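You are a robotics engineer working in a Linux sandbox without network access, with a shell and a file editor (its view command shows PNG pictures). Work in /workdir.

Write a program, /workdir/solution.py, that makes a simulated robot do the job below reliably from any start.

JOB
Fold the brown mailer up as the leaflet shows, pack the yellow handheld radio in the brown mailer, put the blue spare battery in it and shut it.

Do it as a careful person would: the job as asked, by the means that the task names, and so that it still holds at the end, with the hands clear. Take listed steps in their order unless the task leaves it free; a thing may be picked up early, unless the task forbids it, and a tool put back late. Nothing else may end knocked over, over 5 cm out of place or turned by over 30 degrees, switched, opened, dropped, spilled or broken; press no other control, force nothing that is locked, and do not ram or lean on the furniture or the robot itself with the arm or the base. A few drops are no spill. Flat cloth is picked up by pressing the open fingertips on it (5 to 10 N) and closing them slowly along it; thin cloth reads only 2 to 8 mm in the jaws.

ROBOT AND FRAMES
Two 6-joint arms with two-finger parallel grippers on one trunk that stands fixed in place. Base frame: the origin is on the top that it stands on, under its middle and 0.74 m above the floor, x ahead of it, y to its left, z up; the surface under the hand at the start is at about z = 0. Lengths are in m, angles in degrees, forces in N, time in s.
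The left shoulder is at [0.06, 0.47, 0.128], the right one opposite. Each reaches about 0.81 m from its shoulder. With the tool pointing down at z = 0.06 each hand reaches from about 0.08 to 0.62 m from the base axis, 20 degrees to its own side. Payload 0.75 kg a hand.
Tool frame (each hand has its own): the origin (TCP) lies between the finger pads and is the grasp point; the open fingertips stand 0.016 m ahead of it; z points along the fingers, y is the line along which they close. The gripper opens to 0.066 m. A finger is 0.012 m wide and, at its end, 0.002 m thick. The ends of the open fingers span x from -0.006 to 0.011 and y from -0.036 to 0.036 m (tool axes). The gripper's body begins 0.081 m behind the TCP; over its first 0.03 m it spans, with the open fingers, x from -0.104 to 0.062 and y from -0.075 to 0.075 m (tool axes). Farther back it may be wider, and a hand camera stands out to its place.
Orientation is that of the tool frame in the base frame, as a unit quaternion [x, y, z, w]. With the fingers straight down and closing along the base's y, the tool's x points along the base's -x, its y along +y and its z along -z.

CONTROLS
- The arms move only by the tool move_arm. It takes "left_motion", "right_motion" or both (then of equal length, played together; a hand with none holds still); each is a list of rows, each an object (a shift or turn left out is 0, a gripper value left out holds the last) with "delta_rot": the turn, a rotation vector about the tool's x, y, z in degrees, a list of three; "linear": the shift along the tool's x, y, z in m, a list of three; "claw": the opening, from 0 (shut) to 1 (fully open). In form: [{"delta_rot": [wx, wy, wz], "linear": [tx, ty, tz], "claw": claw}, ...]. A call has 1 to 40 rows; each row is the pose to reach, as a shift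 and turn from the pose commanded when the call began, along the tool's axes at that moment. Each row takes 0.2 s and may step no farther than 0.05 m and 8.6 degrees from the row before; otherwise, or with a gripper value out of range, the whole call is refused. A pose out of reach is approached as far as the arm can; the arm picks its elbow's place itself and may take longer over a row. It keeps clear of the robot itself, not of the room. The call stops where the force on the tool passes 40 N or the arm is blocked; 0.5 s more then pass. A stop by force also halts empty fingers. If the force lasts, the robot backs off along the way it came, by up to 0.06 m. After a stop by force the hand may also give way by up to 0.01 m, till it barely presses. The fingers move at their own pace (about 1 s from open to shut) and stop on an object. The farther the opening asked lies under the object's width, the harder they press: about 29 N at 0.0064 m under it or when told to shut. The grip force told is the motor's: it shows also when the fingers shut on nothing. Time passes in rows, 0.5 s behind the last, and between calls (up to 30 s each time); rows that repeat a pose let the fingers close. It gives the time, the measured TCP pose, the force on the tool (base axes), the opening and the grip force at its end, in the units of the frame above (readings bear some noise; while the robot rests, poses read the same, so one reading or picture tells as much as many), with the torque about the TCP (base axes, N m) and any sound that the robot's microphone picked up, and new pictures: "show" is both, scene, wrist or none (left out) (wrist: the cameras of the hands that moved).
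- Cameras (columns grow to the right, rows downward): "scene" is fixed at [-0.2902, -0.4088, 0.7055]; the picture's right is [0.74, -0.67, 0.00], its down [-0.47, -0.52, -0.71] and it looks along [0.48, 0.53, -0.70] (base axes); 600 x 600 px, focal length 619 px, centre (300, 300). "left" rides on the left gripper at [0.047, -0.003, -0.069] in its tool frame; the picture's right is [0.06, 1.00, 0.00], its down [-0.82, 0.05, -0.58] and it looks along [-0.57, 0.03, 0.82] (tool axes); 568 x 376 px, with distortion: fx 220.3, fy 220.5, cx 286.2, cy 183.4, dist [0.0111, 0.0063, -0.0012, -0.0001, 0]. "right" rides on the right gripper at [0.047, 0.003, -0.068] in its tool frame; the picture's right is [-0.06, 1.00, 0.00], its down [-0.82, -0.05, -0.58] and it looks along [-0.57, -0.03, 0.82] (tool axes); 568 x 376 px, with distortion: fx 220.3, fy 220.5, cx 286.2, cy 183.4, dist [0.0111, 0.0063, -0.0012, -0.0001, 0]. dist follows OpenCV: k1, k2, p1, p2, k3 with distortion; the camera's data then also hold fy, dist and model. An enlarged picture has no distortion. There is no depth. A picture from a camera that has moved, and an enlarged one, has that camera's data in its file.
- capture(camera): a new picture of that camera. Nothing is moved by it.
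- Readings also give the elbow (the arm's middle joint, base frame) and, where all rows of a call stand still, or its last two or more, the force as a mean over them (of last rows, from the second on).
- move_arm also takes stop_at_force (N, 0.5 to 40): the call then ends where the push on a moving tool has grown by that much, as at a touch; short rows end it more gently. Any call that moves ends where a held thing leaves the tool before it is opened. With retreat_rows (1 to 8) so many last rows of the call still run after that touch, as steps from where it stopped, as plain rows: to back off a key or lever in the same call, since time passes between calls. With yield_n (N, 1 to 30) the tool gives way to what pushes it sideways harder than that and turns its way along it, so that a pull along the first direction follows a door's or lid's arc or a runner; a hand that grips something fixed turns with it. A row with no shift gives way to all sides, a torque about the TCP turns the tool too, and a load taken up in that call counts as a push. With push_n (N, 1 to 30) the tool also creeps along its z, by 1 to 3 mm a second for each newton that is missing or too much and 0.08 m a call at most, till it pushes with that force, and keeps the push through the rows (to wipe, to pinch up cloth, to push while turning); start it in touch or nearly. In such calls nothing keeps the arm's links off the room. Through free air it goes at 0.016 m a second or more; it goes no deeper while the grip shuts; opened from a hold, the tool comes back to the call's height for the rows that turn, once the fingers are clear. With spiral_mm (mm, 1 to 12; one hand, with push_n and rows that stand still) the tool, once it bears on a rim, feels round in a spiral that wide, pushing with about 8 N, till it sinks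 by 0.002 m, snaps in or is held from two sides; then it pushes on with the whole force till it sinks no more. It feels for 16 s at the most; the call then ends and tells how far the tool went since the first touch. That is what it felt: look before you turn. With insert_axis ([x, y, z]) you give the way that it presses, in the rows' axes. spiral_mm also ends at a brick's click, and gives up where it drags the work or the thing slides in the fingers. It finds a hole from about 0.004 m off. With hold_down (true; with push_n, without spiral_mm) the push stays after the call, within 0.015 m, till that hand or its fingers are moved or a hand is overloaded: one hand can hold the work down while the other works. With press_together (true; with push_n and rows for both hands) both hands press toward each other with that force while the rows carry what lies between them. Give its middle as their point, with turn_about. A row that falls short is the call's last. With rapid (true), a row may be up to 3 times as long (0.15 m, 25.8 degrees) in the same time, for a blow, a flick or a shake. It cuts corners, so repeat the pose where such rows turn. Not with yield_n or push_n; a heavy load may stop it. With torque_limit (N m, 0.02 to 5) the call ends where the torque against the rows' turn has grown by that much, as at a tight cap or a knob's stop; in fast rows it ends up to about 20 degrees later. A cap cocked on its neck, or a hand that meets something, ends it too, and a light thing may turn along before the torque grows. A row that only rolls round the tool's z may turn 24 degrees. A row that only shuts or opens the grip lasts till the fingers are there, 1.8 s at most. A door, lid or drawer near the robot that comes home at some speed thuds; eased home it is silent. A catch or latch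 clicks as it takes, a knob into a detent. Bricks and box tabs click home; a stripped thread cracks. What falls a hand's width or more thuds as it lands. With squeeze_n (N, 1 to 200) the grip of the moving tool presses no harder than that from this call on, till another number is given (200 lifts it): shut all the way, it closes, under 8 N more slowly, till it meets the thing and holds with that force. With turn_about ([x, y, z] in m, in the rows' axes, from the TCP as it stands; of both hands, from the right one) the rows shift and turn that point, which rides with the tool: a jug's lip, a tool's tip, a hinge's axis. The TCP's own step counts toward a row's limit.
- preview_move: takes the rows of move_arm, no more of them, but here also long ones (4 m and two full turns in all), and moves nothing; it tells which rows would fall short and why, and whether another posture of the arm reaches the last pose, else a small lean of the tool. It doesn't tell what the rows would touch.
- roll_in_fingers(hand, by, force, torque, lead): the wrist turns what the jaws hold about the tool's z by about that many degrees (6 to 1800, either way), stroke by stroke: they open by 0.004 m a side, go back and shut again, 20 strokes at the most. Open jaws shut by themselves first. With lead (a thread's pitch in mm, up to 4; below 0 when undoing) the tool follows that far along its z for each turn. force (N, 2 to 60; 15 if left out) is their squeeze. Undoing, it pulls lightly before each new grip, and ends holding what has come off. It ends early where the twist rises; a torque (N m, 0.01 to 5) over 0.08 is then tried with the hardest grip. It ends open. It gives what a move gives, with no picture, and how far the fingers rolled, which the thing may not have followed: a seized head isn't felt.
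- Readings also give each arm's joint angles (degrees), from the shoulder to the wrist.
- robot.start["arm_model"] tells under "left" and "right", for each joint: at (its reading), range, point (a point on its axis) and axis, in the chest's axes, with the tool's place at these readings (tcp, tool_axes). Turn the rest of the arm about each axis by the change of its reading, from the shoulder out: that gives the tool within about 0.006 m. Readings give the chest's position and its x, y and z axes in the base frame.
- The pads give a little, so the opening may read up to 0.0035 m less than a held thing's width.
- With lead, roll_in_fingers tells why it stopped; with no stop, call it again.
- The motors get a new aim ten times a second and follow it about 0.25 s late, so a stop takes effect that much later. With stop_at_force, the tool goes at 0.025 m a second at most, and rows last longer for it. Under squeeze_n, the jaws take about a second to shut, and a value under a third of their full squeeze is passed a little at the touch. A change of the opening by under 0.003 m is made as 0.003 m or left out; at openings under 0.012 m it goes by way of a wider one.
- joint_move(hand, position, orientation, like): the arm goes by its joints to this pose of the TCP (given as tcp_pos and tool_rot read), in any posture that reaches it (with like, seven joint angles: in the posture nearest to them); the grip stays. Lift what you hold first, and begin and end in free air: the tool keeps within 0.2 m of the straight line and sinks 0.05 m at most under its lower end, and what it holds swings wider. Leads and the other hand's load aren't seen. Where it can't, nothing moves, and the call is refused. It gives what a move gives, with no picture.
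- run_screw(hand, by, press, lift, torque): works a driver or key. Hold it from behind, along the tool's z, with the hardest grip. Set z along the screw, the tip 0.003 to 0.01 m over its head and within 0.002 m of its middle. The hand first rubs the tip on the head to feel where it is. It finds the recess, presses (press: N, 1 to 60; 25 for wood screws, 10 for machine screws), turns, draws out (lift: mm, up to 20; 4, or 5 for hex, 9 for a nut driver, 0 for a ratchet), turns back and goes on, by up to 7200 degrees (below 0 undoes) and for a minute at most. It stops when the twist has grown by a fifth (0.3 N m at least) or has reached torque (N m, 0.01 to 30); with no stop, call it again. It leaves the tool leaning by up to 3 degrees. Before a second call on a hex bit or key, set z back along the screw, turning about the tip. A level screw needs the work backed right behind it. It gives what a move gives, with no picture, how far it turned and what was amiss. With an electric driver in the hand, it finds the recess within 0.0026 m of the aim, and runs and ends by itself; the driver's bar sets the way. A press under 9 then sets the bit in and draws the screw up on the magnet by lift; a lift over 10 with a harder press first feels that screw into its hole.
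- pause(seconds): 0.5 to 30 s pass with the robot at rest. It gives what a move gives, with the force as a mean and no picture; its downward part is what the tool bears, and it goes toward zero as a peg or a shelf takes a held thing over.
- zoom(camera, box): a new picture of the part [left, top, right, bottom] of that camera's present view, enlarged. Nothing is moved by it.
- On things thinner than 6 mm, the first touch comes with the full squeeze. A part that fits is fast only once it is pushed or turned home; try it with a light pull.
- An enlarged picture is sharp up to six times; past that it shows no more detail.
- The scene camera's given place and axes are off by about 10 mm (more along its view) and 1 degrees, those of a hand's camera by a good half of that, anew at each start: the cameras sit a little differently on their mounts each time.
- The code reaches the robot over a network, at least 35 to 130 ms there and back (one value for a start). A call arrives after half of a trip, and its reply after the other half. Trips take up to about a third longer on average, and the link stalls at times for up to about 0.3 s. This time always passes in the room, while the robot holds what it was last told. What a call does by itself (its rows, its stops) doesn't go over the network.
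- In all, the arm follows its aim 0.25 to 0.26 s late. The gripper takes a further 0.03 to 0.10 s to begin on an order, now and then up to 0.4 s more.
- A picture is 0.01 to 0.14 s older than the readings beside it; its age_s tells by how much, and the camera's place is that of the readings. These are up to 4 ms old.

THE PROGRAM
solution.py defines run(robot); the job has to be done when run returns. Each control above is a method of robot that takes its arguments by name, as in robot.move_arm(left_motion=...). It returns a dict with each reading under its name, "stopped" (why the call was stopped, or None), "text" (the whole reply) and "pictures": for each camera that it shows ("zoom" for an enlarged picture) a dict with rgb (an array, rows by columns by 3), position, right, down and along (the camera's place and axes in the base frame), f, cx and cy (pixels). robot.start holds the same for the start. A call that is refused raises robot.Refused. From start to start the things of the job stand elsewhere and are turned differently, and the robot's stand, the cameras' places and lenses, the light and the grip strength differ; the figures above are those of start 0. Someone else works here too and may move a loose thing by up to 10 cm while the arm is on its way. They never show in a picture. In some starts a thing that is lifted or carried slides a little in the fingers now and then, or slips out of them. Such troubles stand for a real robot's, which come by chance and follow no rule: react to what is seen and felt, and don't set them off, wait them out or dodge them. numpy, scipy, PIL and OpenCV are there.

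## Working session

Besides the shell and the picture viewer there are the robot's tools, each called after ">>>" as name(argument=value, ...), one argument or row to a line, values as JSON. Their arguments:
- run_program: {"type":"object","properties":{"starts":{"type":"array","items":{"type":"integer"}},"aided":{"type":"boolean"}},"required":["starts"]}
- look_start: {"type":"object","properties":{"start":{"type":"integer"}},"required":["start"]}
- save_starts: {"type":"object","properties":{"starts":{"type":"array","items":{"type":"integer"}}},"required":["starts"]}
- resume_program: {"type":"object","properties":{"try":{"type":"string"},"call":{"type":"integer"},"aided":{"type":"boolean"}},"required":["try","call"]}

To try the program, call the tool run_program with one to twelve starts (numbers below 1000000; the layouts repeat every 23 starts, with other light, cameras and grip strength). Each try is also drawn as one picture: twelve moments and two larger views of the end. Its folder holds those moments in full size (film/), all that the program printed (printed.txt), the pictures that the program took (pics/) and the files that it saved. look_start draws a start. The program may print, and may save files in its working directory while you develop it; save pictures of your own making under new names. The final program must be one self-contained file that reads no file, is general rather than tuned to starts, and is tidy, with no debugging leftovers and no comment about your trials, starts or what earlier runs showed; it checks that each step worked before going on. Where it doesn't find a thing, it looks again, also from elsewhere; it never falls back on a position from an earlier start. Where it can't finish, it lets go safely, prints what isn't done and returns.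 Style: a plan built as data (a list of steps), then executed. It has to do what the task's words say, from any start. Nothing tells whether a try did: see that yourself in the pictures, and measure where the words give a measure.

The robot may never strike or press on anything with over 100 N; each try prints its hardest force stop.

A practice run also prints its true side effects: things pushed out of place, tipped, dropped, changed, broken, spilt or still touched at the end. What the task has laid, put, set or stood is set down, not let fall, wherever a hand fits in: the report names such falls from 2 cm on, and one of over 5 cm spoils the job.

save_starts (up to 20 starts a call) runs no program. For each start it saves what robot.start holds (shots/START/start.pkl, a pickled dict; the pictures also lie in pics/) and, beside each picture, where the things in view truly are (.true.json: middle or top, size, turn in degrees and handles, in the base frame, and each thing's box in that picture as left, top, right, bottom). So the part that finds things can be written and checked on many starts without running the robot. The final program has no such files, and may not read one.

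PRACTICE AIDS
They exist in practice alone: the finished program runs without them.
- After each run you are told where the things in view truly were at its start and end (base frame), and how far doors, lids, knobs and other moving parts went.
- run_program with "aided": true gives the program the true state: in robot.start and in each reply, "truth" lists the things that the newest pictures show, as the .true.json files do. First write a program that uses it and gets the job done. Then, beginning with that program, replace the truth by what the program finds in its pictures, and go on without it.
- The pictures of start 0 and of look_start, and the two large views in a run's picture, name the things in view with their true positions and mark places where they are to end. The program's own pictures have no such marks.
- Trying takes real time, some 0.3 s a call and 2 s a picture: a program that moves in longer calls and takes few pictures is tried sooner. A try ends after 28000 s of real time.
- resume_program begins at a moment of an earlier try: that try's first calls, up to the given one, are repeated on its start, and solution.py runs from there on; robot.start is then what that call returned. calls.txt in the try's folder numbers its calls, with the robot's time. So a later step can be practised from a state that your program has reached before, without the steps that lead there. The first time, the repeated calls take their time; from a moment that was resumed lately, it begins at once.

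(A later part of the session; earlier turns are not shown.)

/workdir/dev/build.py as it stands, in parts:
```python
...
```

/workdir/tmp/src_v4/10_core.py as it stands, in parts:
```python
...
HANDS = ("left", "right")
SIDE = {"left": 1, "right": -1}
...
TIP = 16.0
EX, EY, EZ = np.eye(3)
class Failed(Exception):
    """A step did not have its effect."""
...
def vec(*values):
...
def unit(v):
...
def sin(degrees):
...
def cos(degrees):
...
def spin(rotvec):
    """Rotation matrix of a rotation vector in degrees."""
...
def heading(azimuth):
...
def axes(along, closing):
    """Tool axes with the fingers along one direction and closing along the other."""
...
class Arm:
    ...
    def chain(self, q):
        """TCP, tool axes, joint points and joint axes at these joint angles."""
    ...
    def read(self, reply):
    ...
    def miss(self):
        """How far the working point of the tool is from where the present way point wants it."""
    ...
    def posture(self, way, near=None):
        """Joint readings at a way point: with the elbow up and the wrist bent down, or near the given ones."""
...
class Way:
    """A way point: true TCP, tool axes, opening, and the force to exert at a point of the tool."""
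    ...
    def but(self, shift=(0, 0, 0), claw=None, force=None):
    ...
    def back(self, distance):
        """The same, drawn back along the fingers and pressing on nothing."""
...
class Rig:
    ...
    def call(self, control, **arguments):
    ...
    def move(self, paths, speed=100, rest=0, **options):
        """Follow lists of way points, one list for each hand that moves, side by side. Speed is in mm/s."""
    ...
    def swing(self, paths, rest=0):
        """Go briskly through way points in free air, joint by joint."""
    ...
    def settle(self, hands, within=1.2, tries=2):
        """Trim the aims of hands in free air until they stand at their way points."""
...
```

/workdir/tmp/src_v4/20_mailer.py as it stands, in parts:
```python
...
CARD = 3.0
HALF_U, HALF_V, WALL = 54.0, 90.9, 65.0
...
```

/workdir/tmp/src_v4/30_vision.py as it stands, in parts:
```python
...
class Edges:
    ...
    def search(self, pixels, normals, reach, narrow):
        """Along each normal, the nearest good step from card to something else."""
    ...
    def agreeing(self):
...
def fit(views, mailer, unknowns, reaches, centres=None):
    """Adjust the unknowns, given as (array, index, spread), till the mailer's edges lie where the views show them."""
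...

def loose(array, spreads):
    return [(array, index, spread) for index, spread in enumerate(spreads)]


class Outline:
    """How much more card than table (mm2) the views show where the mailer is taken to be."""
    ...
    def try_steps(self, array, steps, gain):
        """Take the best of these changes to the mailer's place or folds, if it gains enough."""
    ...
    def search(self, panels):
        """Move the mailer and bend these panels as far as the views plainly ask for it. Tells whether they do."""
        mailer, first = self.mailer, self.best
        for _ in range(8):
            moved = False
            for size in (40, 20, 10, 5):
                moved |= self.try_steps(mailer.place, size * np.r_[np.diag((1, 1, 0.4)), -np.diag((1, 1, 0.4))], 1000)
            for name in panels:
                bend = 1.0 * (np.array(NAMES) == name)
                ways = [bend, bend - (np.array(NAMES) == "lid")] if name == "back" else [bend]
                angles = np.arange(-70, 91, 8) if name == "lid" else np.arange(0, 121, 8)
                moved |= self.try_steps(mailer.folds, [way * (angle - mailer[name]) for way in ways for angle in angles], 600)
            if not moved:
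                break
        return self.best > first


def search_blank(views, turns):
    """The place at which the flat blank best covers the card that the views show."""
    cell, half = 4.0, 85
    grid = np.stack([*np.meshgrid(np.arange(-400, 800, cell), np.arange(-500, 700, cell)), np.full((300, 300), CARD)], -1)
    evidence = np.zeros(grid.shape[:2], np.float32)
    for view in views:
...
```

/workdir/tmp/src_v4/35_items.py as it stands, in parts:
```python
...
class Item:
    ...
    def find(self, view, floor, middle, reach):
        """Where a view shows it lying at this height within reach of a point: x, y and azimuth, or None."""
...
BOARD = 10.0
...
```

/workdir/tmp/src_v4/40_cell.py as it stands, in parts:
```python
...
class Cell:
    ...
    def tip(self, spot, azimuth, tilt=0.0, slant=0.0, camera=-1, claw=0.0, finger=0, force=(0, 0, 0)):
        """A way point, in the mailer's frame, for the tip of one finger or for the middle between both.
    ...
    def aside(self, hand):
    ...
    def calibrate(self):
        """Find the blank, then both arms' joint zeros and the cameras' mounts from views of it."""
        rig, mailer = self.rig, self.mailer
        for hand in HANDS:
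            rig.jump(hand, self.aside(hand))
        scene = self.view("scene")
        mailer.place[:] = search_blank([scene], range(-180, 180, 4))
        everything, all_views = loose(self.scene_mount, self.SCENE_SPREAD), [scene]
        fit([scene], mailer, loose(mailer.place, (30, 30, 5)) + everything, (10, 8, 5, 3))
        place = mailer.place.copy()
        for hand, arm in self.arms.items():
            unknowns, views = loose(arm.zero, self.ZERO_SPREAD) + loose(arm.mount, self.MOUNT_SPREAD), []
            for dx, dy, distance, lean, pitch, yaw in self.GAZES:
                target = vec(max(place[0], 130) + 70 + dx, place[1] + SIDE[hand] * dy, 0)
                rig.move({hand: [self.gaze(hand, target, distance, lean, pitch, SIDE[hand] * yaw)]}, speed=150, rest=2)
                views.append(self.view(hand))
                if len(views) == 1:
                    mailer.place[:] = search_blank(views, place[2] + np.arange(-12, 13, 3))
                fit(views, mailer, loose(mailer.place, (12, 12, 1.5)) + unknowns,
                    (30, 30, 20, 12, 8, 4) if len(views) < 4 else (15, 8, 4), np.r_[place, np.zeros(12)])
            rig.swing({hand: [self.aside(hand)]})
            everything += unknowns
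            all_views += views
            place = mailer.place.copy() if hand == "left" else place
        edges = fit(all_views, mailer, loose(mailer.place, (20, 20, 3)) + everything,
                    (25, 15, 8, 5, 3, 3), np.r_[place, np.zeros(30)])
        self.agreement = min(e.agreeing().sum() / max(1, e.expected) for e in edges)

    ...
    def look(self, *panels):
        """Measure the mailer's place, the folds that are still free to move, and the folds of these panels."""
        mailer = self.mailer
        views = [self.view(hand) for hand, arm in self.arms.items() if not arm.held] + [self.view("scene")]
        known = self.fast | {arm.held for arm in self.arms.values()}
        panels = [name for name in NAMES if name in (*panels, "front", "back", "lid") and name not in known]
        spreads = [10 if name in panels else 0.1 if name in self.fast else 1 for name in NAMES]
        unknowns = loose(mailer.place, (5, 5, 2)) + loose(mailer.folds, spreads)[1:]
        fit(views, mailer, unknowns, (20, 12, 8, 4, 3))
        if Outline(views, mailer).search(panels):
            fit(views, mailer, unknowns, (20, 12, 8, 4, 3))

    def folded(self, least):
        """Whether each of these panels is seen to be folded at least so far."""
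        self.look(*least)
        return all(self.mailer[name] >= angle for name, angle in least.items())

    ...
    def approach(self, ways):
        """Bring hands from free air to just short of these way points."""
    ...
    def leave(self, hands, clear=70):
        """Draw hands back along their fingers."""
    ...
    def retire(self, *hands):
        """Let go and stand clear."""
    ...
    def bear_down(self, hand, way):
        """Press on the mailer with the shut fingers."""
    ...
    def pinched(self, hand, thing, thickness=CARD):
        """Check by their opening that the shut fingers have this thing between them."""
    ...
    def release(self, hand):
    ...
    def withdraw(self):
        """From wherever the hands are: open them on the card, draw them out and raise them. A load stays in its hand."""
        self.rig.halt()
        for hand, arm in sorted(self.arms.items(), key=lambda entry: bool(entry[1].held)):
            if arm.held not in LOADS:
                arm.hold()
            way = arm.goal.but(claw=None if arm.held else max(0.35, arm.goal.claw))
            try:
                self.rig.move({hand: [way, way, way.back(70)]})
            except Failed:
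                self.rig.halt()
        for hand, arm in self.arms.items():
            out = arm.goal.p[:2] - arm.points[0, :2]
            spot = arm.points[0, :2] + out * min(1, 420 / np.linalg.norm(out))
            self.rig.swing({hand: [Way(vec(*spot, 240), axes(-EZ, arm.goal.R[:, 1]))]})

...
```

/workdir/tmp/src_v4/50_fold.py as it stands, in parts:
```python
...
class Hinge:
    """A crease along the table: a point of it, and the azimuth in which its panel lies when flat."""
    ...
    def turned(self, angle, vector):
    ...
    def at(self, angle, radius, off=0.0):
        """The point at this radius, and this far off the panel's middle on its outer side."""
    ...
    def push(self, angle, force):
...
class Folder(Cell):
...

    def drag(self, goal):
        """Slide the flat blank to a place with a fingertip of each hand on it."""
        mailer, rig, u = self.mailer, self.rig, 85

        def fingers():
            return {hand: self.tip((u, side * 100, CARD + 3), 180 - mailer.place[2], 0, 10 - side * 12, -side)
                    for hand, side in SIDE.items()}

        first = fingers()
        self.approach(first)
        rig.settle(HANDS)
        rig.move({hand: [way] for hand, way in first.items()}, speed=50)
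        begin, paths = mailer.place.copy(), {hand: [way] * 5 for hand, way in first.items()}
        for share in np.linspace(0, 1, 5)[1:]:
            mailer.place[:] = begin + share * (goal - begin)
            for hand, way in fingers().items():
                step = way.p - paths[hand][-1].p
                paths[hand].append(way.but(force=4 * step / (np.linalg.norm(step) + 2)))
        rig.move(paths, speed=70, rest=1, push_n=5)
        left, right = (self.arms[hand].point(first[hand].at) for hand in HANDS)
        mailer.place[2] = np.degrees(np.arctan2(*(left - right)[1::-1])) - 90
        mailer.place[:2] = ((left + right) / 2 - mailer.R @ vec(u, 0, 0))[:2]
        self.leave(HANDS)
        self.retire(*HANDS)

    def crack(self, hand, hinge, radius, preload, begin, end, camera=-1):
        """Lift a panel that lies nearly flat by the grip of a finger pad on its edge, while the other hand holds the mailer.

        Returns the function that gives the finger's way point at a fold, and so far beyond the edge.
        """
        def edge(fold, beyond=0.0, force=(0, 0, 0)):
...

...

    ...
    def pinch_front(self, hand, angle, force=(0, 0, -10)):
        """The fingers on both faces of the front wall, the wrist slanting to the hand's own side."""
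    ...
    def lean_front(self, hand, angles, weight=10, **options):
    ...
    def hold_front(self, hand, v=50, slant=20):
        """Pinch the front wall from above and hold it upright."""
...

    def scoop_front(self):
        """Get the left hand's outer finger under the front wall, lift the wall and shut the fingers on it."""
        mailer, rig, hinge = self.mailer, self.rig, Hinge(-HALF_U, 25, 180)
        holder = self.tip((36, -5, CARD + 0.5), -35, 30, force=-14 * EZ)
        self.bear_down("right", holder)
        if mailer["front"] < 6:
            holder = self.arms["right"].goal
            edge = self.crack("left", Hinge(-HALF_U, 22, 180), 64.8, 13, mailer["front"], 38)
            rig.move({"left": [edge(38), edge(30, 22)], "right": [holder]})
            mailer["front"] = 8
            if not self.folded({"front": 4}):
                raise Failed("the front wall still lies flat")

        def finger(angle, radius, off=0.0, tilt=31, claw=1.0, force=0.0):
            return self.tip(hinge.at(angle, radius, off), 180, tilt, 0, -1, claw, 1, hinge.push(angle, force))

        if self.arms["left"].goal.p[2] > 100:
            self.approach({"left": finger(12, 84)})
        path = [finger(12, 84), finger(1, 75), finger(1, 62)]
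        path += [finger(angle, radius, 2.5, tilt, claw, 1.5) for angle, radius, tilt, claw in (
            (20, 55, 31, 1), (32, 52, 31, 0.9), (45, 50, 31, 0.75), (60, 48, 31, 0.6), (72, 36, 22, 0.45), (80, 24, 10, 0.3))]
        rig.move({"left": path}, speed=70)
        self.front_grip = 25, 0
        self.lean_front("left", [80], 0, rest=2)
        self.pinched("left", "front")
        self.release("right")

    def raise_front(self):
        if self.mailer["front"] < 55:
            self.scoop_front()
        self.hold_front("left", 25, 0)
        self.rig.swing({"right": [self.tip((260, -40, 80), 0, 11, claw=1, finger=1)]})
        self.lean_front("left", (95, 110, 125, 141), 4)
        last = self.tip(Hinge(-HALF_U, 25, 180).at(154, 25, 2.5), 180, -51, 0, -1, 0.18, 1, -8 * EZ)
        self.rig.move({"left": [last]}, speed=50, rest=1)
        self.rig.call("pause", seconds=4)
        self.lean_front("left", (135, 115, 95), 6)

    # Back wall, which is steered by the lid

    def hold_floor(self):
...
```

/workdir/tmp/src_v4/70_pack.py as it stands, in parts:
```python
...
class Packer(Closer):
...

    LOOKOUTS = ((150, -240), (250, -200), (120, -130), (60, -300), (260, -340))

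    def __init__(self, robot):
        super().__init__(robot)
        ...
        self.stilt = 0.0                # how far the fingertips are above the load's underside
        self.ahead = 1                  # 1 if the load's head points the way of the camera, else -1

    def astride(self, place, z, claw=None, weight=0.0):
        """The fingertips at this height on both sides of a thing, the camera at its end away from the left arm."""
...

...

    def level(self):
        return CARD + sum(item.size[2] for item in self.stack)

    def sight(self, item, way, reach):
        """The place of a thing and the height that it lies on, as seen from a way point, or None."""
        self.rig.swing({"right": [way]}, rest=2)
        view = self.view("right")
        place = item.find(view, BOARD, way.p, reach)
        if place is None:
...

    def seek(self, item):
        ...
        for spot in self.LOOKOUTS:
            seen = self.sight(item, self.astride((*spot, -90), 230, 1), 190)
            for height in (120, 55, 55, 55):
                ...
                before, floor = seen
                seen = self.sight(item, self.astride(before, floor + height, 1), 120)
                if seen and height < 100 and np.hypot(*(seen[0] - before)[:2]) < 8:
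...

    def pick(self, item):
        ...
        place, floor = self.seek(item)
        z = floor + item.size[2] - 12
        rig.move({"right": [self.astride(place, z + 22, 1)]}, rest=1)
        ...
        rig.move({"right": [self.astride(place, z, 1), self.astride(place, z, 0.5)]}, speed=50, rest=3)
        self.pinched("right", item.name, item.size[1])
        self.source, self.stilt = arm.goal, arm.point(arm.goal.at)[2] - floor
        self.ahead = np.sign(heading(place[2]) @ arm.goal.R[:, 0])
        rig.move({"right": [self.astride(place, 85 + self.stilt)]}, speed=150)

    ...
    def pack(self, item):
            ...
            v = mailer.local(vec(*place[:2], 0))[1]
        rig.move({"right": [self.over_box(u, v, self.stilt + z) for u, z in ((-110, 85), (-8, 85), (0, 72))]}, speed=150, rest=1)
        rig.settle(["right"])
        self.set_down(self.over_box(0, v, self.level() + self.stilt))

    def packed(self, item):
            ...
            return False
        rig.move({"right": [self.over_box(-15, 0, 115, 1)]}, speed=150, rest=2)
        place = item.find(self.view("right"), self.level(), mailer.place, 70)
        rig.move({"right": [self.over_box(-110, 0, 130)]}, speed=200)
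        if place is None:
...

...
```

```bash
cd /workdir && python3 - <<'E'
import re
def sub(f,a,b,n=1):
    s=open(f).read(); assert s.count(a)>=1,(f,a); open(f,'w').write(s.replace(a,b) if n==0 else s.replace(a,b,n))
def between(f,a,b,new):
    s=open(f).read(); i=s.index(a); j=s.index(b,i); open(f,'w').write(s[:i]+new+s[j:])
F='src/50_fold.py'
between(F,'    def drag(self','    def crack(self','''    def drag(self, goal):
        """Slide the flat blank to a place with a fingertip of each hand on it."""
        mailer, rig = self.mailer, self.rig
        spots = {"left": vec(165, 100, CARD + 0.5), "right": vec(85, -100, CARD + 0.5)}

        def finger(hand):
            return self.tip(spots[hand], 180 - mailer.place[2], 0, 10 - SIDE[hand] * 12, -SIDE[hand], force=-7 * EZ)

        self.approach({hand: finger(hand) for hand in HANDS})
        rig.move({hand: [finger(hand).back(0), finger(hand).but(force=-5 * EZ)] for hand in HANDS}, speed=50, rest=1)
        for hand, arm in self.arms.items():
            spots[hand][2] += arm.miss()[2]
        begin, paths = mailer.place.copy(), {hand: [finger(hand)] for hand in HANDS}
        for share in np.linspace(0, 1, 5)[1:]:
            mailer.place[:] = begin + share * (goal - begin)
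            for hand, path in paths.items():
                way = finger(hand)
                step = way.p - path[-1].p
                path.append(way.but(force=way.force + 3 * step / (np.linalg.norm(step) + 2)))
        rig.move(paths, speed=70, rest=1)
        self.leave(HANDS)
        self.retire(*HANDS)

''')
between(F,'    def scoop_front(self','    # Back wall','''    def scoop_front(self):
        """Lift the front wall by its edge on the pad of the left hand's outer finger, and shut the fingers on it."""
        mailer, rig, hinge = self.mailer, self.rig, Hinge(-HALF_U, 25, 180)

        def pad(angle, depth, push=0.0, claw=1.0):
            spot = hinge.at(angle, WALL, 1.5) - depth * (sin(31) * hinge.out + cos(31) * EZ)
            return self.tip(spot, 180, 31, 0, -1, claw, 1, hinge.turned(angle, push * (EZ / 2 - hinge.out)))

        self.bear_down("right", self.tip((36, -5, CARD + 0.5), -35, 30, force=-14 * EZ))
        holder, flat = self.arms["right"].goal, mailer["front"] < 6
        if flat:
            edge = self.crack("left", hinge, WALL, 13, mailer["front"], 38)
            rig.move({"left": [edge(38), edge(30, 22)], "right": [holder]})
            mailer["front"] = 8
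        begin, out = mailer["front"], mailer.R @ hinge.out
        depth = min(15, (WALL * sin(begin) - 2.5) / cos(31))
        first = pad(begin, depth)
        if not flat:
            self.approach({"left": first.but(16 * out)})
        path = [first.but(20 * out + 12 * EZ), first.but(13 * out), first, pad(begin, depth, 5)]
        path += [pad(angle, depth + more, push, claw) for angle, more, push, claw in (
            (20, 0, 5, 1), (35, 0, 4, 1), (50, 2, 3, 0.85), (62, 7, 2, 0.65)) if angle > begin]
        path += [self.tip(hinge.at(angle, radius, 2.5), 180, tilt, 0, -1, claw, 1, hinge.push(angle, 1.5))
                 for angle, radius, tilt, claw in ((72, 36, 22, 0.45), (80, 24, 10, 0.3))]
        rig.move({"left": path}, speed=70)
        self.front_grip = 25, 0
        self.lean_front("left", [80], 0, rest=2)
        self.pinched("left", "front")
        self.release("right")

    def raise_front(self):
        """Stand the front wall up, bend it far over the floor, and hold it upright."""
        rig, hinge = self.rig, Hinge(-HALF_U, 25, 180)

        def high(angle, claw=0.0, weight=0.0):
            return self.tip(hinge.at(angle, 44), 180, 90 - angle, 0, -1, claw, 0, -weight * EZ)

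        if self.mailer["front"] < 55:
            self.scoop_front()
        self.hold_front("left", 25, 0)
        rig.swing({"right": [self.aside("right")]})
        deep = self.arms["left"].goal.back(0)
        rig.move({"left": [deep, deep.but(claw=0.2), high(82, 0.2)] + [high(82)] * 3})
        rig.move({"left": [high(angle, 0, 5) for angle in (95, 110, 125, 141)]
                  + [self.tip(hinge.at(156, 44, 2.5), 180, -51, 0, -1, 0.22, 1, -9 * EZ)]}, speed=70, rest=1)
        rig.call("pause", seconds=4)
        deep = self.pinch_front("left", 88).back(0)
        rig.move({"left": [high(angle, 0, 4) for angle in (135, 115, 95)] + [high(88), high(88, 0.2), deep.but(claw=0.2)]})
        self.lean_front("left", [88], 0, rest=2)
        self.pinched("left", "front")

''')
C='src/40_cell.py'
between(C,'        fit(views, mailer, unknowns, (20, 12, 8, 4, 3))\n        if Outline','    def folded','''        place, folds = mailer.place.copy(), mailer.folds.copy()
        for shifts in (None, self.SHIFTS):
            if shifts is None:
                edges = fit(views, mailer, unknowns, self.REACHES)
            outline = Outline(views, mailer)
            if shifts is not None:
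                outline.try_steps(mailer.place, shifts, 1000)
            if outline.search(panels) or shifts is not None:
                edges = fit(views, mailer, unknowns, self.REACHES)
            if agreement(edges) > 0.18:
                return
            mailer.place[:], mailer.folds[:] = place, folds
        raise Failed("the mailer cannot be made out")

''')
between(C,'        for shifts in (None','    def folded','''        for far in (False, True):
            if far:
                Outline(views, mailer).roam(panels)
            edges = fit(views, mailer, unknowns, (20, 12, 8, 4, 3))
            if Outline(views, mailer).search(panels):
                edges = fit(views, mailer, unknowns, (20, 12, 8, 4, 3))
            if agreement(edges) > 0.18:
                return
            mailer.place[:], mailer.folds[:] = place, folds
        raise Failed("the mailer cannot be made out")

''')
sub(C,'self.agreement = min(e.agreeing().sum() / max(1, e.expected) for e in edges)','self.agreement = min(agreement([each]) for each in edges)')
sub(C,'spot = arm.points[0, :2] + out * min(1, 420 / np.linalg.norm(out))','spot = arm.points[0, :2] + unit(out) * np.clip(np.linalg.norm(out), 260, 420)')
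V='src/30_vision.py'
sub(V,'def loose(array','''def agreement(edges):
    """The share of the expected edge points that were found in their places."""
    return sum(each.agreeing().sum() for each in edges) / max(1, sum(each.expected for each in edges))


def loose(array''')
sub(V,'''        return self.best > first

''','''        return self.best > first

    def roam(self, panels):
        """The same, from the best of many places far around."""
        self.try_steps(self.mailer.place, (np.indices((7, 7, 9)).reshape(3, -1).T - (3, 3, 4)) * (40, 40, 18), 1000)
        self.search(panels)

''')
P='src/70_pack.py'
between(P,'    def astride','    def level','''    def astride(self, place, z, lean, claw=None, weight=0.0):
        """The fingertips at this height on both sides of a thing, the hand leaning away from the right shoulder."""
        R = axes(-EZ, heading(place[2] % 180 + 90)) @ spin(lean * EY)
        return Way(vec(*place[:2], z) - TIP * R[:, 2], R, claw, -weight * EZ)

    def least_lean(self, place, z):
        """How far the hand must lean there for the elbow to stay off the wall on the robot's right."""
        arm = self.arms["right"]
        for lean in (0, 10, 20, 30):
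            if arm.chain(arm.posture(self.astride(place, z, lean)))[2][2, 1] > self.ELBOW_Y:
                return lean
        raise Failed("there is no room for the right arm")

    def over_box(self, u, v, z, lean, claw=None):
        return self.astride(np.r_[self.mailer.at(u, v, 0)[:2], self.mailer.place[2] - 90], z, lean, claw)

''')
sub(P,'''(260, -340))
''','''(260, -340))
    ELBOW_Y = -542
''')
sub(P,'''        self.ahead = 1 ''','''        self.lean = 0                   # how far the hand leans on the load
        self.ahead = 1 ''')
sub(P,'''    def sight(self, item, way, reach):
        """The place of a thing and the height that it lies on, as seen from a way point, or None."""
        self.rig.swing({"right": [way]}, rest=2)
        view = self.view("right")
        place = item.find(view, BOARD, way.p, reach)''','''    def sight(self, item, spot, z, reach):
        """The place of a thing and the height that it lies on, as seen from above a spot, or None."""
        self.rig.swing({"right": [self.astride(spot, z, self.least_lean(spot, z), 1)]}, rest=2)
        view = self.view("right")
        place = item.find(view, BOARD, spot, reach)''')
sub(P,'self.sight(item, self.astride((*spot, -90), 230, 1), 190)','self.sight(item, (*spot, -90), 230, 190)')
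sub(P,'self.sight(item, self.astride(before, floor + height, 1), 120)','self.sight(item, before, floor + height, 120)')
between(P,'        z = floor + item.size[2] - 12','        self.pinched("right", item','''        self.lean = lean = self.least_lean(place, 95)
        z = floor + item.size[2] - 12 + lean / 8
        rig.move({"right": [self.astride(place, z + 22, lean, 1)]}, rest=1)
        rig.settle(["right"])
        rig.move({"right": [self.astride(place, z, lean, claw) for claw in (1, 0.5)]}, speed=50, rest=3)
''')
sub(P,'self.astride(place, 85 + self.stilt)','self.astride(place, 85 + self.stilt, lean)')
sub(P,'''        rig.move({"right": [self.over_box(u, v, self.stilt + z) for u, z in ((-110, 85), (-8, 85), (0, 72))]}, speed=150, rest=1)''',
'''        path = [self.over_box(u, v, self.stilt + z, self.lean) for u, z in ((-110, 85), (-8, 85), (0, 72))]
        rig.move({"right": path}, speed=150, rest=1)''')
sub(P,'self.over_box(0, v, self.level() + self.stilt)','self.over_box(0, v, self.level() + self.stilt, self.lean)')
sub(P,'self.over_box(-15, 0, 115, 1)','self.over_box(-15, 0, 115, 0, 1)')
sub(P,'self.over_box(-110, 0, 130)','self.over_box(-110, 0, 130, 0)')
E
python3 dev/build.py runs/060_start19/ck_1.pkl && timeout 500 python3 dev/dry.py | tail -5; cat dev/dry.py
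```

```text
resume: try 060_start19 call 29
== 20 put the spare battery in call 37 t 446 > 
== 21 bring the lid over call 37 t 466 > 
== 22 shut the mailer call 37 t 477 > 
## LEFT 0
## time 502
"""dry.py [-v]: run solution.py kinematically from its STATE; prints joint ranges and clearances per move"""
import sys,pickle
from scipy.spatial import cKDTree
exec(open('/workdir/solution.py').read())
def box(lo,hi,s=8):
    g=np.stack(np.meshgrid(*[np.linspace(a,b,max(2,int((b-a)/s)+1)) for a,b in zip(lo,hi)]),-1).reshape(-1,3)
    return g[((g==np.array(lo))|(g==np.array(hi))).any(1)]
PARTS={'rail':box((-22,-75,-111),(22,75,-81)),'mount':box((-104,-25,-125),(0,25,-81)),'cam':box((25,-25,-111),(65,25,-62)),'wrist':box((-35,-35,-225),(35,35,-111),12)}
def cloud(arm,q,claw):
    p,R,pts,_=arm.chain(q+arm.zero); F=[]
    for d in range(18,98,6):
        w=min(28,6+d*.34); t=min(27,2+d*.36)
        for s in(1,-1): F+=[(x,s*(33*claw+y),16-d) for x in np.linspace(-w,w,7) for y in(0,t)]
    C={k:v@R.T+p for k,v in {**PARTS,'finger':np.array(F)}.items()}
    C['arm']=np.array([pts[2]+(pts[4]-pts[2])*k+o for k in np.linspace(0,1,12) for o in np.vstack([np.eye(3),-np.eye(3)])*30])
    return C
G=np.stack(np.meshgrid(np.arange(-120,283,4.),np.arange(-228,229,4.)),-1).reshape(-1,2)
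PP=[(lambda g:np.c_[g,np.full(len(g),1.5)])(G[inside(G,p[3])]) for p in PANELS.values()]
OWN=np.concatenate([[i]*len(p) for i,p in enumerate(PP)])
class Mock:
    def __getattr__(s,k):
        def f(**a):
            if k=='pause': Dev.t+=a['seconds']
            return {'text':'','stopped':None}
        return f
VERB='-v' in sys.argv; last={}
def play(self,aims,**o):
    import inspect
    who=[f.function for f in inspect.stack()[1:7] if f.function not in('move','swing','<module>','<lambda>','w','carry_out')][:2]
    m=Dev.cell.mailer; n=len(next(iter(aims.values()))); best={}; now=np.r_[m.place,m.folds]; was=last.get('m',now); last['m']=now
    Q={h:np.array(LOG[h][-n:] if len(LOG[h])>=n else LOG[h]+LOG[h][-1:]*(n-len(LOG[h]))) if LOG[h] else None for h in aims}
    for i in range(n):
        t=Mailer(); x=was+(now-was)*(i+1)/n if not o.get('rapid') else now; t.place,t.folds=x[:3],x[3:]
        tree=cKDTree(np.vstack([p@R.T+s for p,R,s in zip(PP,*t.frames())]))
        C={h:cloud(a,Q[h][i] if Q.get(h) is not None else a.goal_q,aims[h][i][1] if h in aims else a.goal.claw) for h,a in self.arms.items()}
        A={h:np.vstack(list(c.values())) for h,c in C.items()}
        d={'hands':cKDTree(A['left']).query(A['right'],distance_upper_bound=99)[0].min()}
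        for h,c in C.items():
            d[h[0]+'.post']=np.hypot(A[h][:,0]+.08*A[h][:,2],A[h][:,1]).min()-25; d[h[0]+'.table']=min(v[:,2].min() for k,v in c.items() if k!='finger'); d[h[0]+'.leaflet']=np.where(A[h][:,1]>-190,.85*(np.interp(A[h][:,1],(-135,0,100,300),(392,433,434,402))-A[h][:,0]+.66*A[h][:,2]),99).min()
            d[h[0]+'.base']=np.where(A[h][:,2]<150,np.hypot(A[h][:,0]-60,np.abs(A[h][:,1])-470)-60,99).min()
            for k,v in c.items():
                dd,ii=tree.query(v,distance_upper_bound=12)
                for j in np.flatnonzero(dd<(4 if k=='finger' else 9)):
                    if k=='finger' and NAMES[OWN[ii[j]]]=='front' and (aims[h][i][1] if h in aims else self.arms[h].goal.claw)<.05: continue
                    if k=='finger' and self.arms[h].held and (NAMES[OWN[ii[j]]]==self.arms[h].held or self.arms[h].held=='floor'): continue
                    key=f"{h[0]}.{k}/{short(NAMES[OWN[ii[j]]])}"; d[key]=min(d.get(key,99),dd[j]-1.5)
        for k,v in d.items(): best[k]=min(best.get(k,99),v)
    bad={k:round(v) for k,v in best.items() if v<15}
    for h in aims:
        a=self.arms[h]; R=np.array([a.aim]+[r[0] for r in aims[h]]); P=[a.chain(q)[:2] for q in R]; k=3 if o.get('rapid') else 1
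        if max(np.linalg.norm(b[0]-c[0]) for b,c in zip(P,P[1:]))>48*k or max(np.linalg.norm(turn_of(b[1].T@c[1])) for b,c in zip(P,P[1:]))>8.4*k: pass
        if R[:,4].min()<20: bad[h[0]+'.wristangle']=round(R[:,4].min())
        if R[:,2].min()<25 or R[:,2].max()>160: bad[h[0]+'.elbow']=(round(R[:,2].min()),round(R[:,2].max()))
        if np.abs(R[:,5]).max()>165: bad[h[0]+'.rotate']=round(np.abs(R[:,5]).max())
        if np.abs(np.diff(R,axis=0)).max()>16: bad[h[0]+'.jstep']=round(np.abs(np.diff(R,axis=0)).max())
        a.aim=R[-1]; a.q=a.goal_q.copy(); a.width=66*a.goal.claw
    for h in LOG: LOG[h].clear()
    Dev.t+=.2*n+.6
    if VERB or bad: print(f'  {Dev.t:.0f}s',*who,n,str(bad).replace("'",""),*([f"{h[0]}{self.arms[h].q.round().astype(int)}" for h in aims] if VERB else []))
LOG={h:[] for h in HANDS}; _af=Arm.aim_for
def af(self,way,q): LOG[self.name].append(q); return _af(self,way,q)
Arm.aim_for=af; _res=restore
def restore(r):
    c,i=_res(r)
    if 'fast' not in c.__dict__:
        c.__class__=Packer; c.fast=set(); c.stack={}; i=1
        for a in c.arms.values(): a.hold()
    return c,i
def _dfind(s,view,floor,middle,reach):
    s.score=1
    if reach==70: return np.r_[Dev.cell.mailer.at(0,16,0)[:2],-20]
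    return vec(136,-223,-86) if s is RADIO else vec(60,-221,-90)
Item.find=_dfind; Item.on_table=lambda *a:False; Rig.settle=lambda *a,**k:None
def _pin(self,hand,thing,thickness=CARD): self.arms[hand].hold(thing,1); self.arms[hand].width=thickness
def _dlook(self,*p):
    if not self.arms['left'].held and not self.arms['right'].held and not self.fast and self.mailer['front']>83: self.mailer['front']=82
Cell.pinched=_pin; Packer.lid_lifted=lambda s:True; Rig.play=play; Cell.view=lambda *a,**k:None; Cell.look=_dlook; DRY=True
run(Mock()); print('time',round(Dev.t))
```

```bash
cd /workdir && timeout 500 python3 dev/dry.py | sed -n '1,/== 4/p' | cut -c1-200; OMP_NUM_THREADS=1 timeout 550 python3 dev/veval.py -p=70,-60,35 060_start19 | tail -12 | cut -c1-200
```

```text
== 1 lay the blank ready call 29 t 0 > 
== 2 raise the front wall call 29 t 10 > 
== 3 lift the lid call 30 t 45 > 
##   50s release hold_floor 8 {l.finger/front: 2}
== 4 raise the back wall call 30 t 66 > 
060_start19 122 run<_run_code [-0. -1. -0.] {'right front ear': -100} 136:217/283:555 
060_start19 153 run<_run_code [0. 0. 0.] {'left front ear': -86} 77:210/240:446 
060_start19 171 lift_side [-1. -0. -0.] {'back': -18, 'lid': 42} 182:411/188:384/238:440 
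060_start19 188 take<stand_back [ 71. -59.  35.] {} 2:269/0:116/11:526 the mailer cannot be made out
060_start19 197 start_roll<roll_side [-1.  1. -0.] {'left back ear': -16} 41:121/140:403 
060_start19 241 run<_run_code [-1.  1.  0.] {'left outer': -40} 91:173/283:475 
6 bad of 40 mean time 2.69
```

```bash
cd /workdir && python3 dev/build.py
```

```text
(no output)
```

>>> run_program(
  starts=[5,6,13,15,20,22,1,2,7,8,9,10],
  aided=true,
)

```text
start 5: the program ran to its end; ended at 549 s after 320 calls; force stops 1, the hardest at 40 N; side effects: none; picture: runs/061_start5/film.png
truly, at the start (base frame, m): brown mailer middle [0.139, 0.123, 0.002], turned -98.0 degrees; yellow handheld radio middle [0.174, -0.246, 0.021], turned -89.0 degrees; brown mailer inside top [0.143, 0.122, 0.003], turned -98.0 degrees; blue spare battery middle [0.074, -0.238, 0.019], turned -96.0 degrees; brown mailer lid middle [0.309, 0.099, 0.002], turned to -0.0 degrees (shut 90.0, open 0.0); brown mailer tuck flap middle [0.389, 0.088, 0.002], turned to -0.0 degrees (shut 90.0, open 0.0); brown mailer right lid wing middle [0.294, -0.004, 0.002], turned to 0.0 degrees (shut 90.0, open 0.0); brown mailer left lid wing middle [0.323, 0.201, 0.002], turned to 0.0 degrees (shut 90.0, open 0.0); brown mailer back wall middle [0.225, 0.111, 0.002], turned to -0.0 degrees (shut 90.0, open 0.0); brown mailer right back ear middle [0.208, 0.001, 0.002], turned to 0.0 degrees (shut 90.0, open 0.0); brown mailer left back ear middle [0.238, 0.221, 0.002], turned to 0.0 degrees (shut 90.0, open 0.0); mailer leaflet middle [0.581, 0.078, 0.133], turned -95.0 degrees; brown mailer right outer wall middle [0.122, 0.0, 0.002], turned to -0.0 degrees (shut 90.0, open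 0.0); brown mailer left outer wall middle [0.156, 0.245, 0.002], turned to -0.0 degrees (shut 90.0, open 0.0); black job board middle [0.119, -0.24, 0.012], turned -92.0 degrees; brown mailer right wall top middle [0.117, -0.035, 0.002], turned to 0.0 degrees (shut 90.0, open 0.0)
truly, at the end (base frame, m): brown mailer middle [0.203, 0.194, 0.002], turned -124.0 degrees; yellow handheld radio middle [0.174, -0.246, 0.021], turned -89.0 degrees; brown mailer inside top [0.206, 0.192, 0.003], turned -124.0 degrees; blue spare battery middle [0.074, -0.238, 0.019], turned -96.0 degrees; brown mailer left front ear middle [0.218, 0.291, 0.039], turned to 85.6 degrees (shut 90.0, open 0.0); brown mailer left inner wall middle [0.311, 0.356, 0.002], turned to -0.0 degrees (shut 90.0, open 0.0); brown mailer left wall top middle [0.291, 0.327, 0.002], turned to 0.0 degrees (shut 90.0, open 0.0); brown mailer left back ear middle [0.286, 0.246, 0.038], turned to 86.0 degrees (shut 90.0, open 0.0); brown mailer left outer wall middle [0.272, 0.297, 0.002], turned to 0.0 degrees (shut 90.0, open 0.0); brown mailer left lid wing middle [0.362, 0.212, 0.083], turned to 0.1 degrees (shut 90.0, open 0.0); duster middle [0.352, 0.551, 0.018], its own corners [[0.282, 0.526, 0.001], [0.23, 0.578, 0.007], [0.5, 0.556, 0.001], [0.378, 0.436, 0.001]], 28% lying open; brown mailer back wall middle [0.256, 0.159, 0.033], turned to 72.7 degrees (shut 90.0, open 0.0); brown mailer lid middle [0.304, 0.126, 0.083], turned to -50.7 degrees (shut 90.0, open 0.0); black job board middle [0.119, -0.24, 0.012], turned -92.0 degrees; brown mailer tuck flap middle [0.367, 0.085, 0.114], turned to 0.8 degrees (shut 90.0, open 0.0); brown mailer right front ear middle [0.122, 0.147, 0.038], turned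 to 97.6 degrees (shut 90.0, open 0.0)
truly, parts that move: brown mailer lid turns from 90 (shut) to 0 (open) degrees: -0 at the start, -95.3 to 69.1 on the way, -50.7 at the end; brown mailer tuck flap turns from 90 (shut) to 0 (open) degrees: -0 at the start, -0 to 4.3 on the way, 0.8 at the end; brown mailer right lid wing turns from 90 (shut) to 0 (open) degrees: 0 at the start, -0.3 to 0.5 on the way, -0.3 at the end; brown mailer left lid wing turns from 90 (shut) to 0 (open) degrees: 0 at the start, 0 to 0.2 on the way, 0.1 at the end; brown mailer back wall turns from 90 (shut) to 0 (open) degrees: -0 at the start, -0.1 to 138.2 on the way, 72.7 at the end; brown mailer right back ear turns from 90 (shut) to 0 (open) degrees: 0 at the start, -5.1 to 147.3 on the way, 95.1 at the end; brown mailer left back ear turns from 90 (shut) to 0 (open) degrees: 0 at the start, -5.1 to 147.8 on the way, 86 at the end; brown mailer right outer wall turns from 90 (shut) to 0 (open) degrees: -0 at the start, -0.1 to 91.3 on the way, 25.6 at the end
Trouble with the step 'roll the right side over': it is not seen to have worked.
Trouble with the step 'roll the right side over': a move was stopped: stopped in row 6 (right hand): the force on the tool passed its limit at 40 N (the readings are from after the stop); the commanded pose is now the measured one.
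Trouble with the step 'roll the right side over': the right hand cannot reach [165. 102. 111.].
Trouble with the step 'roll the right side over': the right hand cannot reach [162. 100. 111.].
LEFT 13

start 6: the program ran to its end; ended at 575 s after 332 calls; force stops 1, the hardest at 40 N; side effects: none; picture: runs/061_start6/film.png
truly, at the start (base frame, m): brown mailer middle [0.15, 0.155, 0.002], turned -85.0 degrees; yellow handheld radio middle [0.178, -0.256, 0.021], turned -85.0 degrees; brown mailer inside top [0.154, 0.156, 0.003], turned -85.0 degrees; blue spare battery middle [0.077, -0.257, 0.019], turned -92.0 degrees; brown mailer lid middle [0.321, 0.172, 0.002], turned to -0.0 degrees (shut 90.0, open 0.0); brown mailer right lid wing middle [0.331, 0.069, 0.002], turned to 0.0 degrees (shut 90.0, open 0.0); brown mailer tuck flap middle [0.402, 0.179, 0.002], turned to -0.0 degrees (shut 90.0, open 0.0); brown mailer back wall middle [0.237, 0.164, 0.002], turned to -0.0 degrees (shut 90.0, open 0.0); brown mailer right back ear middle [0.246, 0.053, 0.002], turned to 0.0 degrees (shut 90.0, open 0.0); brown mailer left lid wing middle [0.311, 0.275, 0.002], turned to 0.0 degrees (shut 90.0, open 0.0); mailer leaflet middle [0.564, 0.064, 0.133], turned -88.0 degrees; brown mailer left back ear middle [0.224, 0.274, 0.002], turned to 0.0 degrees (shut 90.0, open 0.0); brown mailer right outer wall middle [0.162, 0.032, 0.002], turned to -0.0 degrees (shut 90.0, open 0.0); brown mailer right wall top middle [0.165, -0.003, 0.002], turned to 0.0 degrees (shut 90.0, open 0.0); brown mailer right inner wall middle [0.169, -0.038, 0.002], turned to 0.0 degrees (shut 90.0, open 0.0); brown mailer left outer wall middle [0.139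, 0.278, 0.002], turned to -0.0 degrees (shut 90.0, open 0.0)
truly, at the end (base frame, m): brown mailer middle [0.219, 0.151, 0.002], turned -102.0 degrees; yellow handheld radio middle [0.178, -0.256, 0.021], turned -85.0 degrees; brown mailer inside top [0.223, 0.15, 0.003], turned -102.0 degrees; blue spare battery middle [0.077, -0.257, 0.019], turned -92.0 degrees; brown mailer left lid wing middle [0.359, 0.227, 0.084], turned to 0.1 degrees (shut 90.0, open 0.0); brown mailer left inner wall middle [0.259, 0.342, 0.002], turned to 0.0 degrees (shut 90.0, open 0.0); brown mailer left wall top middle [0.252, 0.307, 0.002], turned to 0.0 degrees (shut 90.0, open 0.0); brown mailer left back ear middle [0.277, 0.23, 0.038], turned to 86.1 degrees (shut 90.0, open 0.0); brown mailer left front ear middle [0.201, 0.246, 0.037], turned to 85.8 degrees (shut 90.0, open 0.0); brown mailer left outer wall middle [0.245, 0.272, 0.002], turned to 0.2 degrees (shut 90.0, open 0.0); duster middle [0.352, 0.551, 0.018], its own corners [[0.282, 0.526, 0.001], [0.23, 0.578, 0.007], [0.5, 0.556, 0.001], [0.378, 0.436, 0.001]], 28% lying open; black job board middle [0.122, -0.255, 0.012], turned -88.0 degrees; brown mailer lid middle [0.338, 0.126, 0.084], turned to -50.7 degrees (shut 90.0, open 0.0); brown mailer back wall middle [0.281, 0.138, 0.033], turned to 73.2 degrees (shut 90.0, open 0.0); brown mailer front wall middle [0.159, 0.164, 0.033], turned to 77.0 degrees (shut 90.0, open 0.0); brown mailer tuck flap middle [0.411, 0.111, 0.115], turned to 0.8 degrees (shut 90.0, open 0.0)
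truly, parts that move: brown mailer lid turns from 90 (shut) to 0 (open) degrees: -0 at the start, -96.7 to 67.7 on the way, -50.7 at the end; brown mailer right lid wing turns from 90 (shut) to 0 (open) degrees: 0 at the start, 0 to 0.5 on the way, 0.4 at the end; brown mailer tuck flap turns from 90 (shut) to 0 (open) degrees: -0 at the start, -0 to 4.6 on the way, 0.8 at the end; brown mailer back wall turns from 90 (shut) to 0 (open) degrees: -0 at the start, -0 to 139.2 on the way, 73.2 at the end; brown mailer right back ear turns from 90 (shut) to 0 (open) degrees: 0 at the start, -6.6 to 147.7 on the way, 85.8 at the end; brown mailer left lid wing turns from 90 (shut) to 0 (open) degrees: 0 at the start, 0 to 0.2 on the way, 0.1 at the end; brown mailer left back ear turns from 90 (shut) to 0 (open) degrees: 0 at the start, -6.6 to 148 on the way, 86.1 at the end; brown mailer right outer wall turns from 90 (shut) to 0 (open) degrees: -0 at the start, -0 to 91.6 on the way, 24 at the end
Trouble with the step 'roll the right side over': it is not seen to have worked.
Trouble with the step 'roll the right side over': a move was stopped: stopped in row 7 (right hand): the force on the tool passed its limit at 40 N (the readings are from after the stop); the commanded pose is now the measured one.
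Trouble with the step 'roll the right side over': it is not seen to have worked.
Trouble with the step 'roll the right side over': it is not seen to have worked.
LEFT 13

start 13: the program ran to its end; ended at 575 s after 327 calls; force stops 1, the hardest at 48 N; side effects: none; picture: runs/061_start13/film.png
truly, at the start (base frame, m): brown mailer middle [0.084, 0.152, 0.002], turned -89.0 degrees; yellow handheld radio middle [0.137, -0.25, 0.021], turned -84.0 degrees; brown mailer inside top [0.088, 0.152, 0.003], turned -89.0 degrees; blue spare battery middle [0.037, -0.251, 0.019], turned -91.0 degrees; brown mailer tuck flap middle [0.337, 0.155, 0.002], turned to -0.0 degrees (shut 90.0, open 0.0); mailer leaflet middle [0.567, 0.15, 0.133], turned -96.0 degrees; brown mailer lid middle [0.255, 0.154, 0.002], turned to -0.0 degrees (shut 90.0, open 0.0); brown mailer left lid wing middle [0.254, 0.258, 0.002], turned to 0.0 degrees (shut 90.0, open 0.0); brown mailer right lid wing middle [0.257, 0.051, 0.002], turned to 0.0 degrees (shut 90.0, open 0.0); brown mailer back wall middle [0.171, 0.153, 0.002], turned to -0.0 degrees (shut 90.0, open 0.0); brown mailer left back ear middle [0.168, 0.264, 0.002], turned to 0.0 degrees (shut 90.0, open 0.0); brown mailer right back ear middle [0.17, 0.042, 0.002], turned to 0.0 degrees (shut 90.0, open 0.0); brown mailer right inner wall middle [0.086, -0.042, 0.002], turned to 0.0 degrees (shut 90.0, open 0.0); black job board middle [0.082, -0.249, 0.012], turned -87.0 degrees; brown mailer left outer wall middle [0.083, 0.276, 0.002], turned to -0.0 degrees (shut 90.0, open 0.0); brown mailer right wall top middle [0.086, -0.007, 0.002], turned to 0.0 degrees (shut 90.0, open 0.0)
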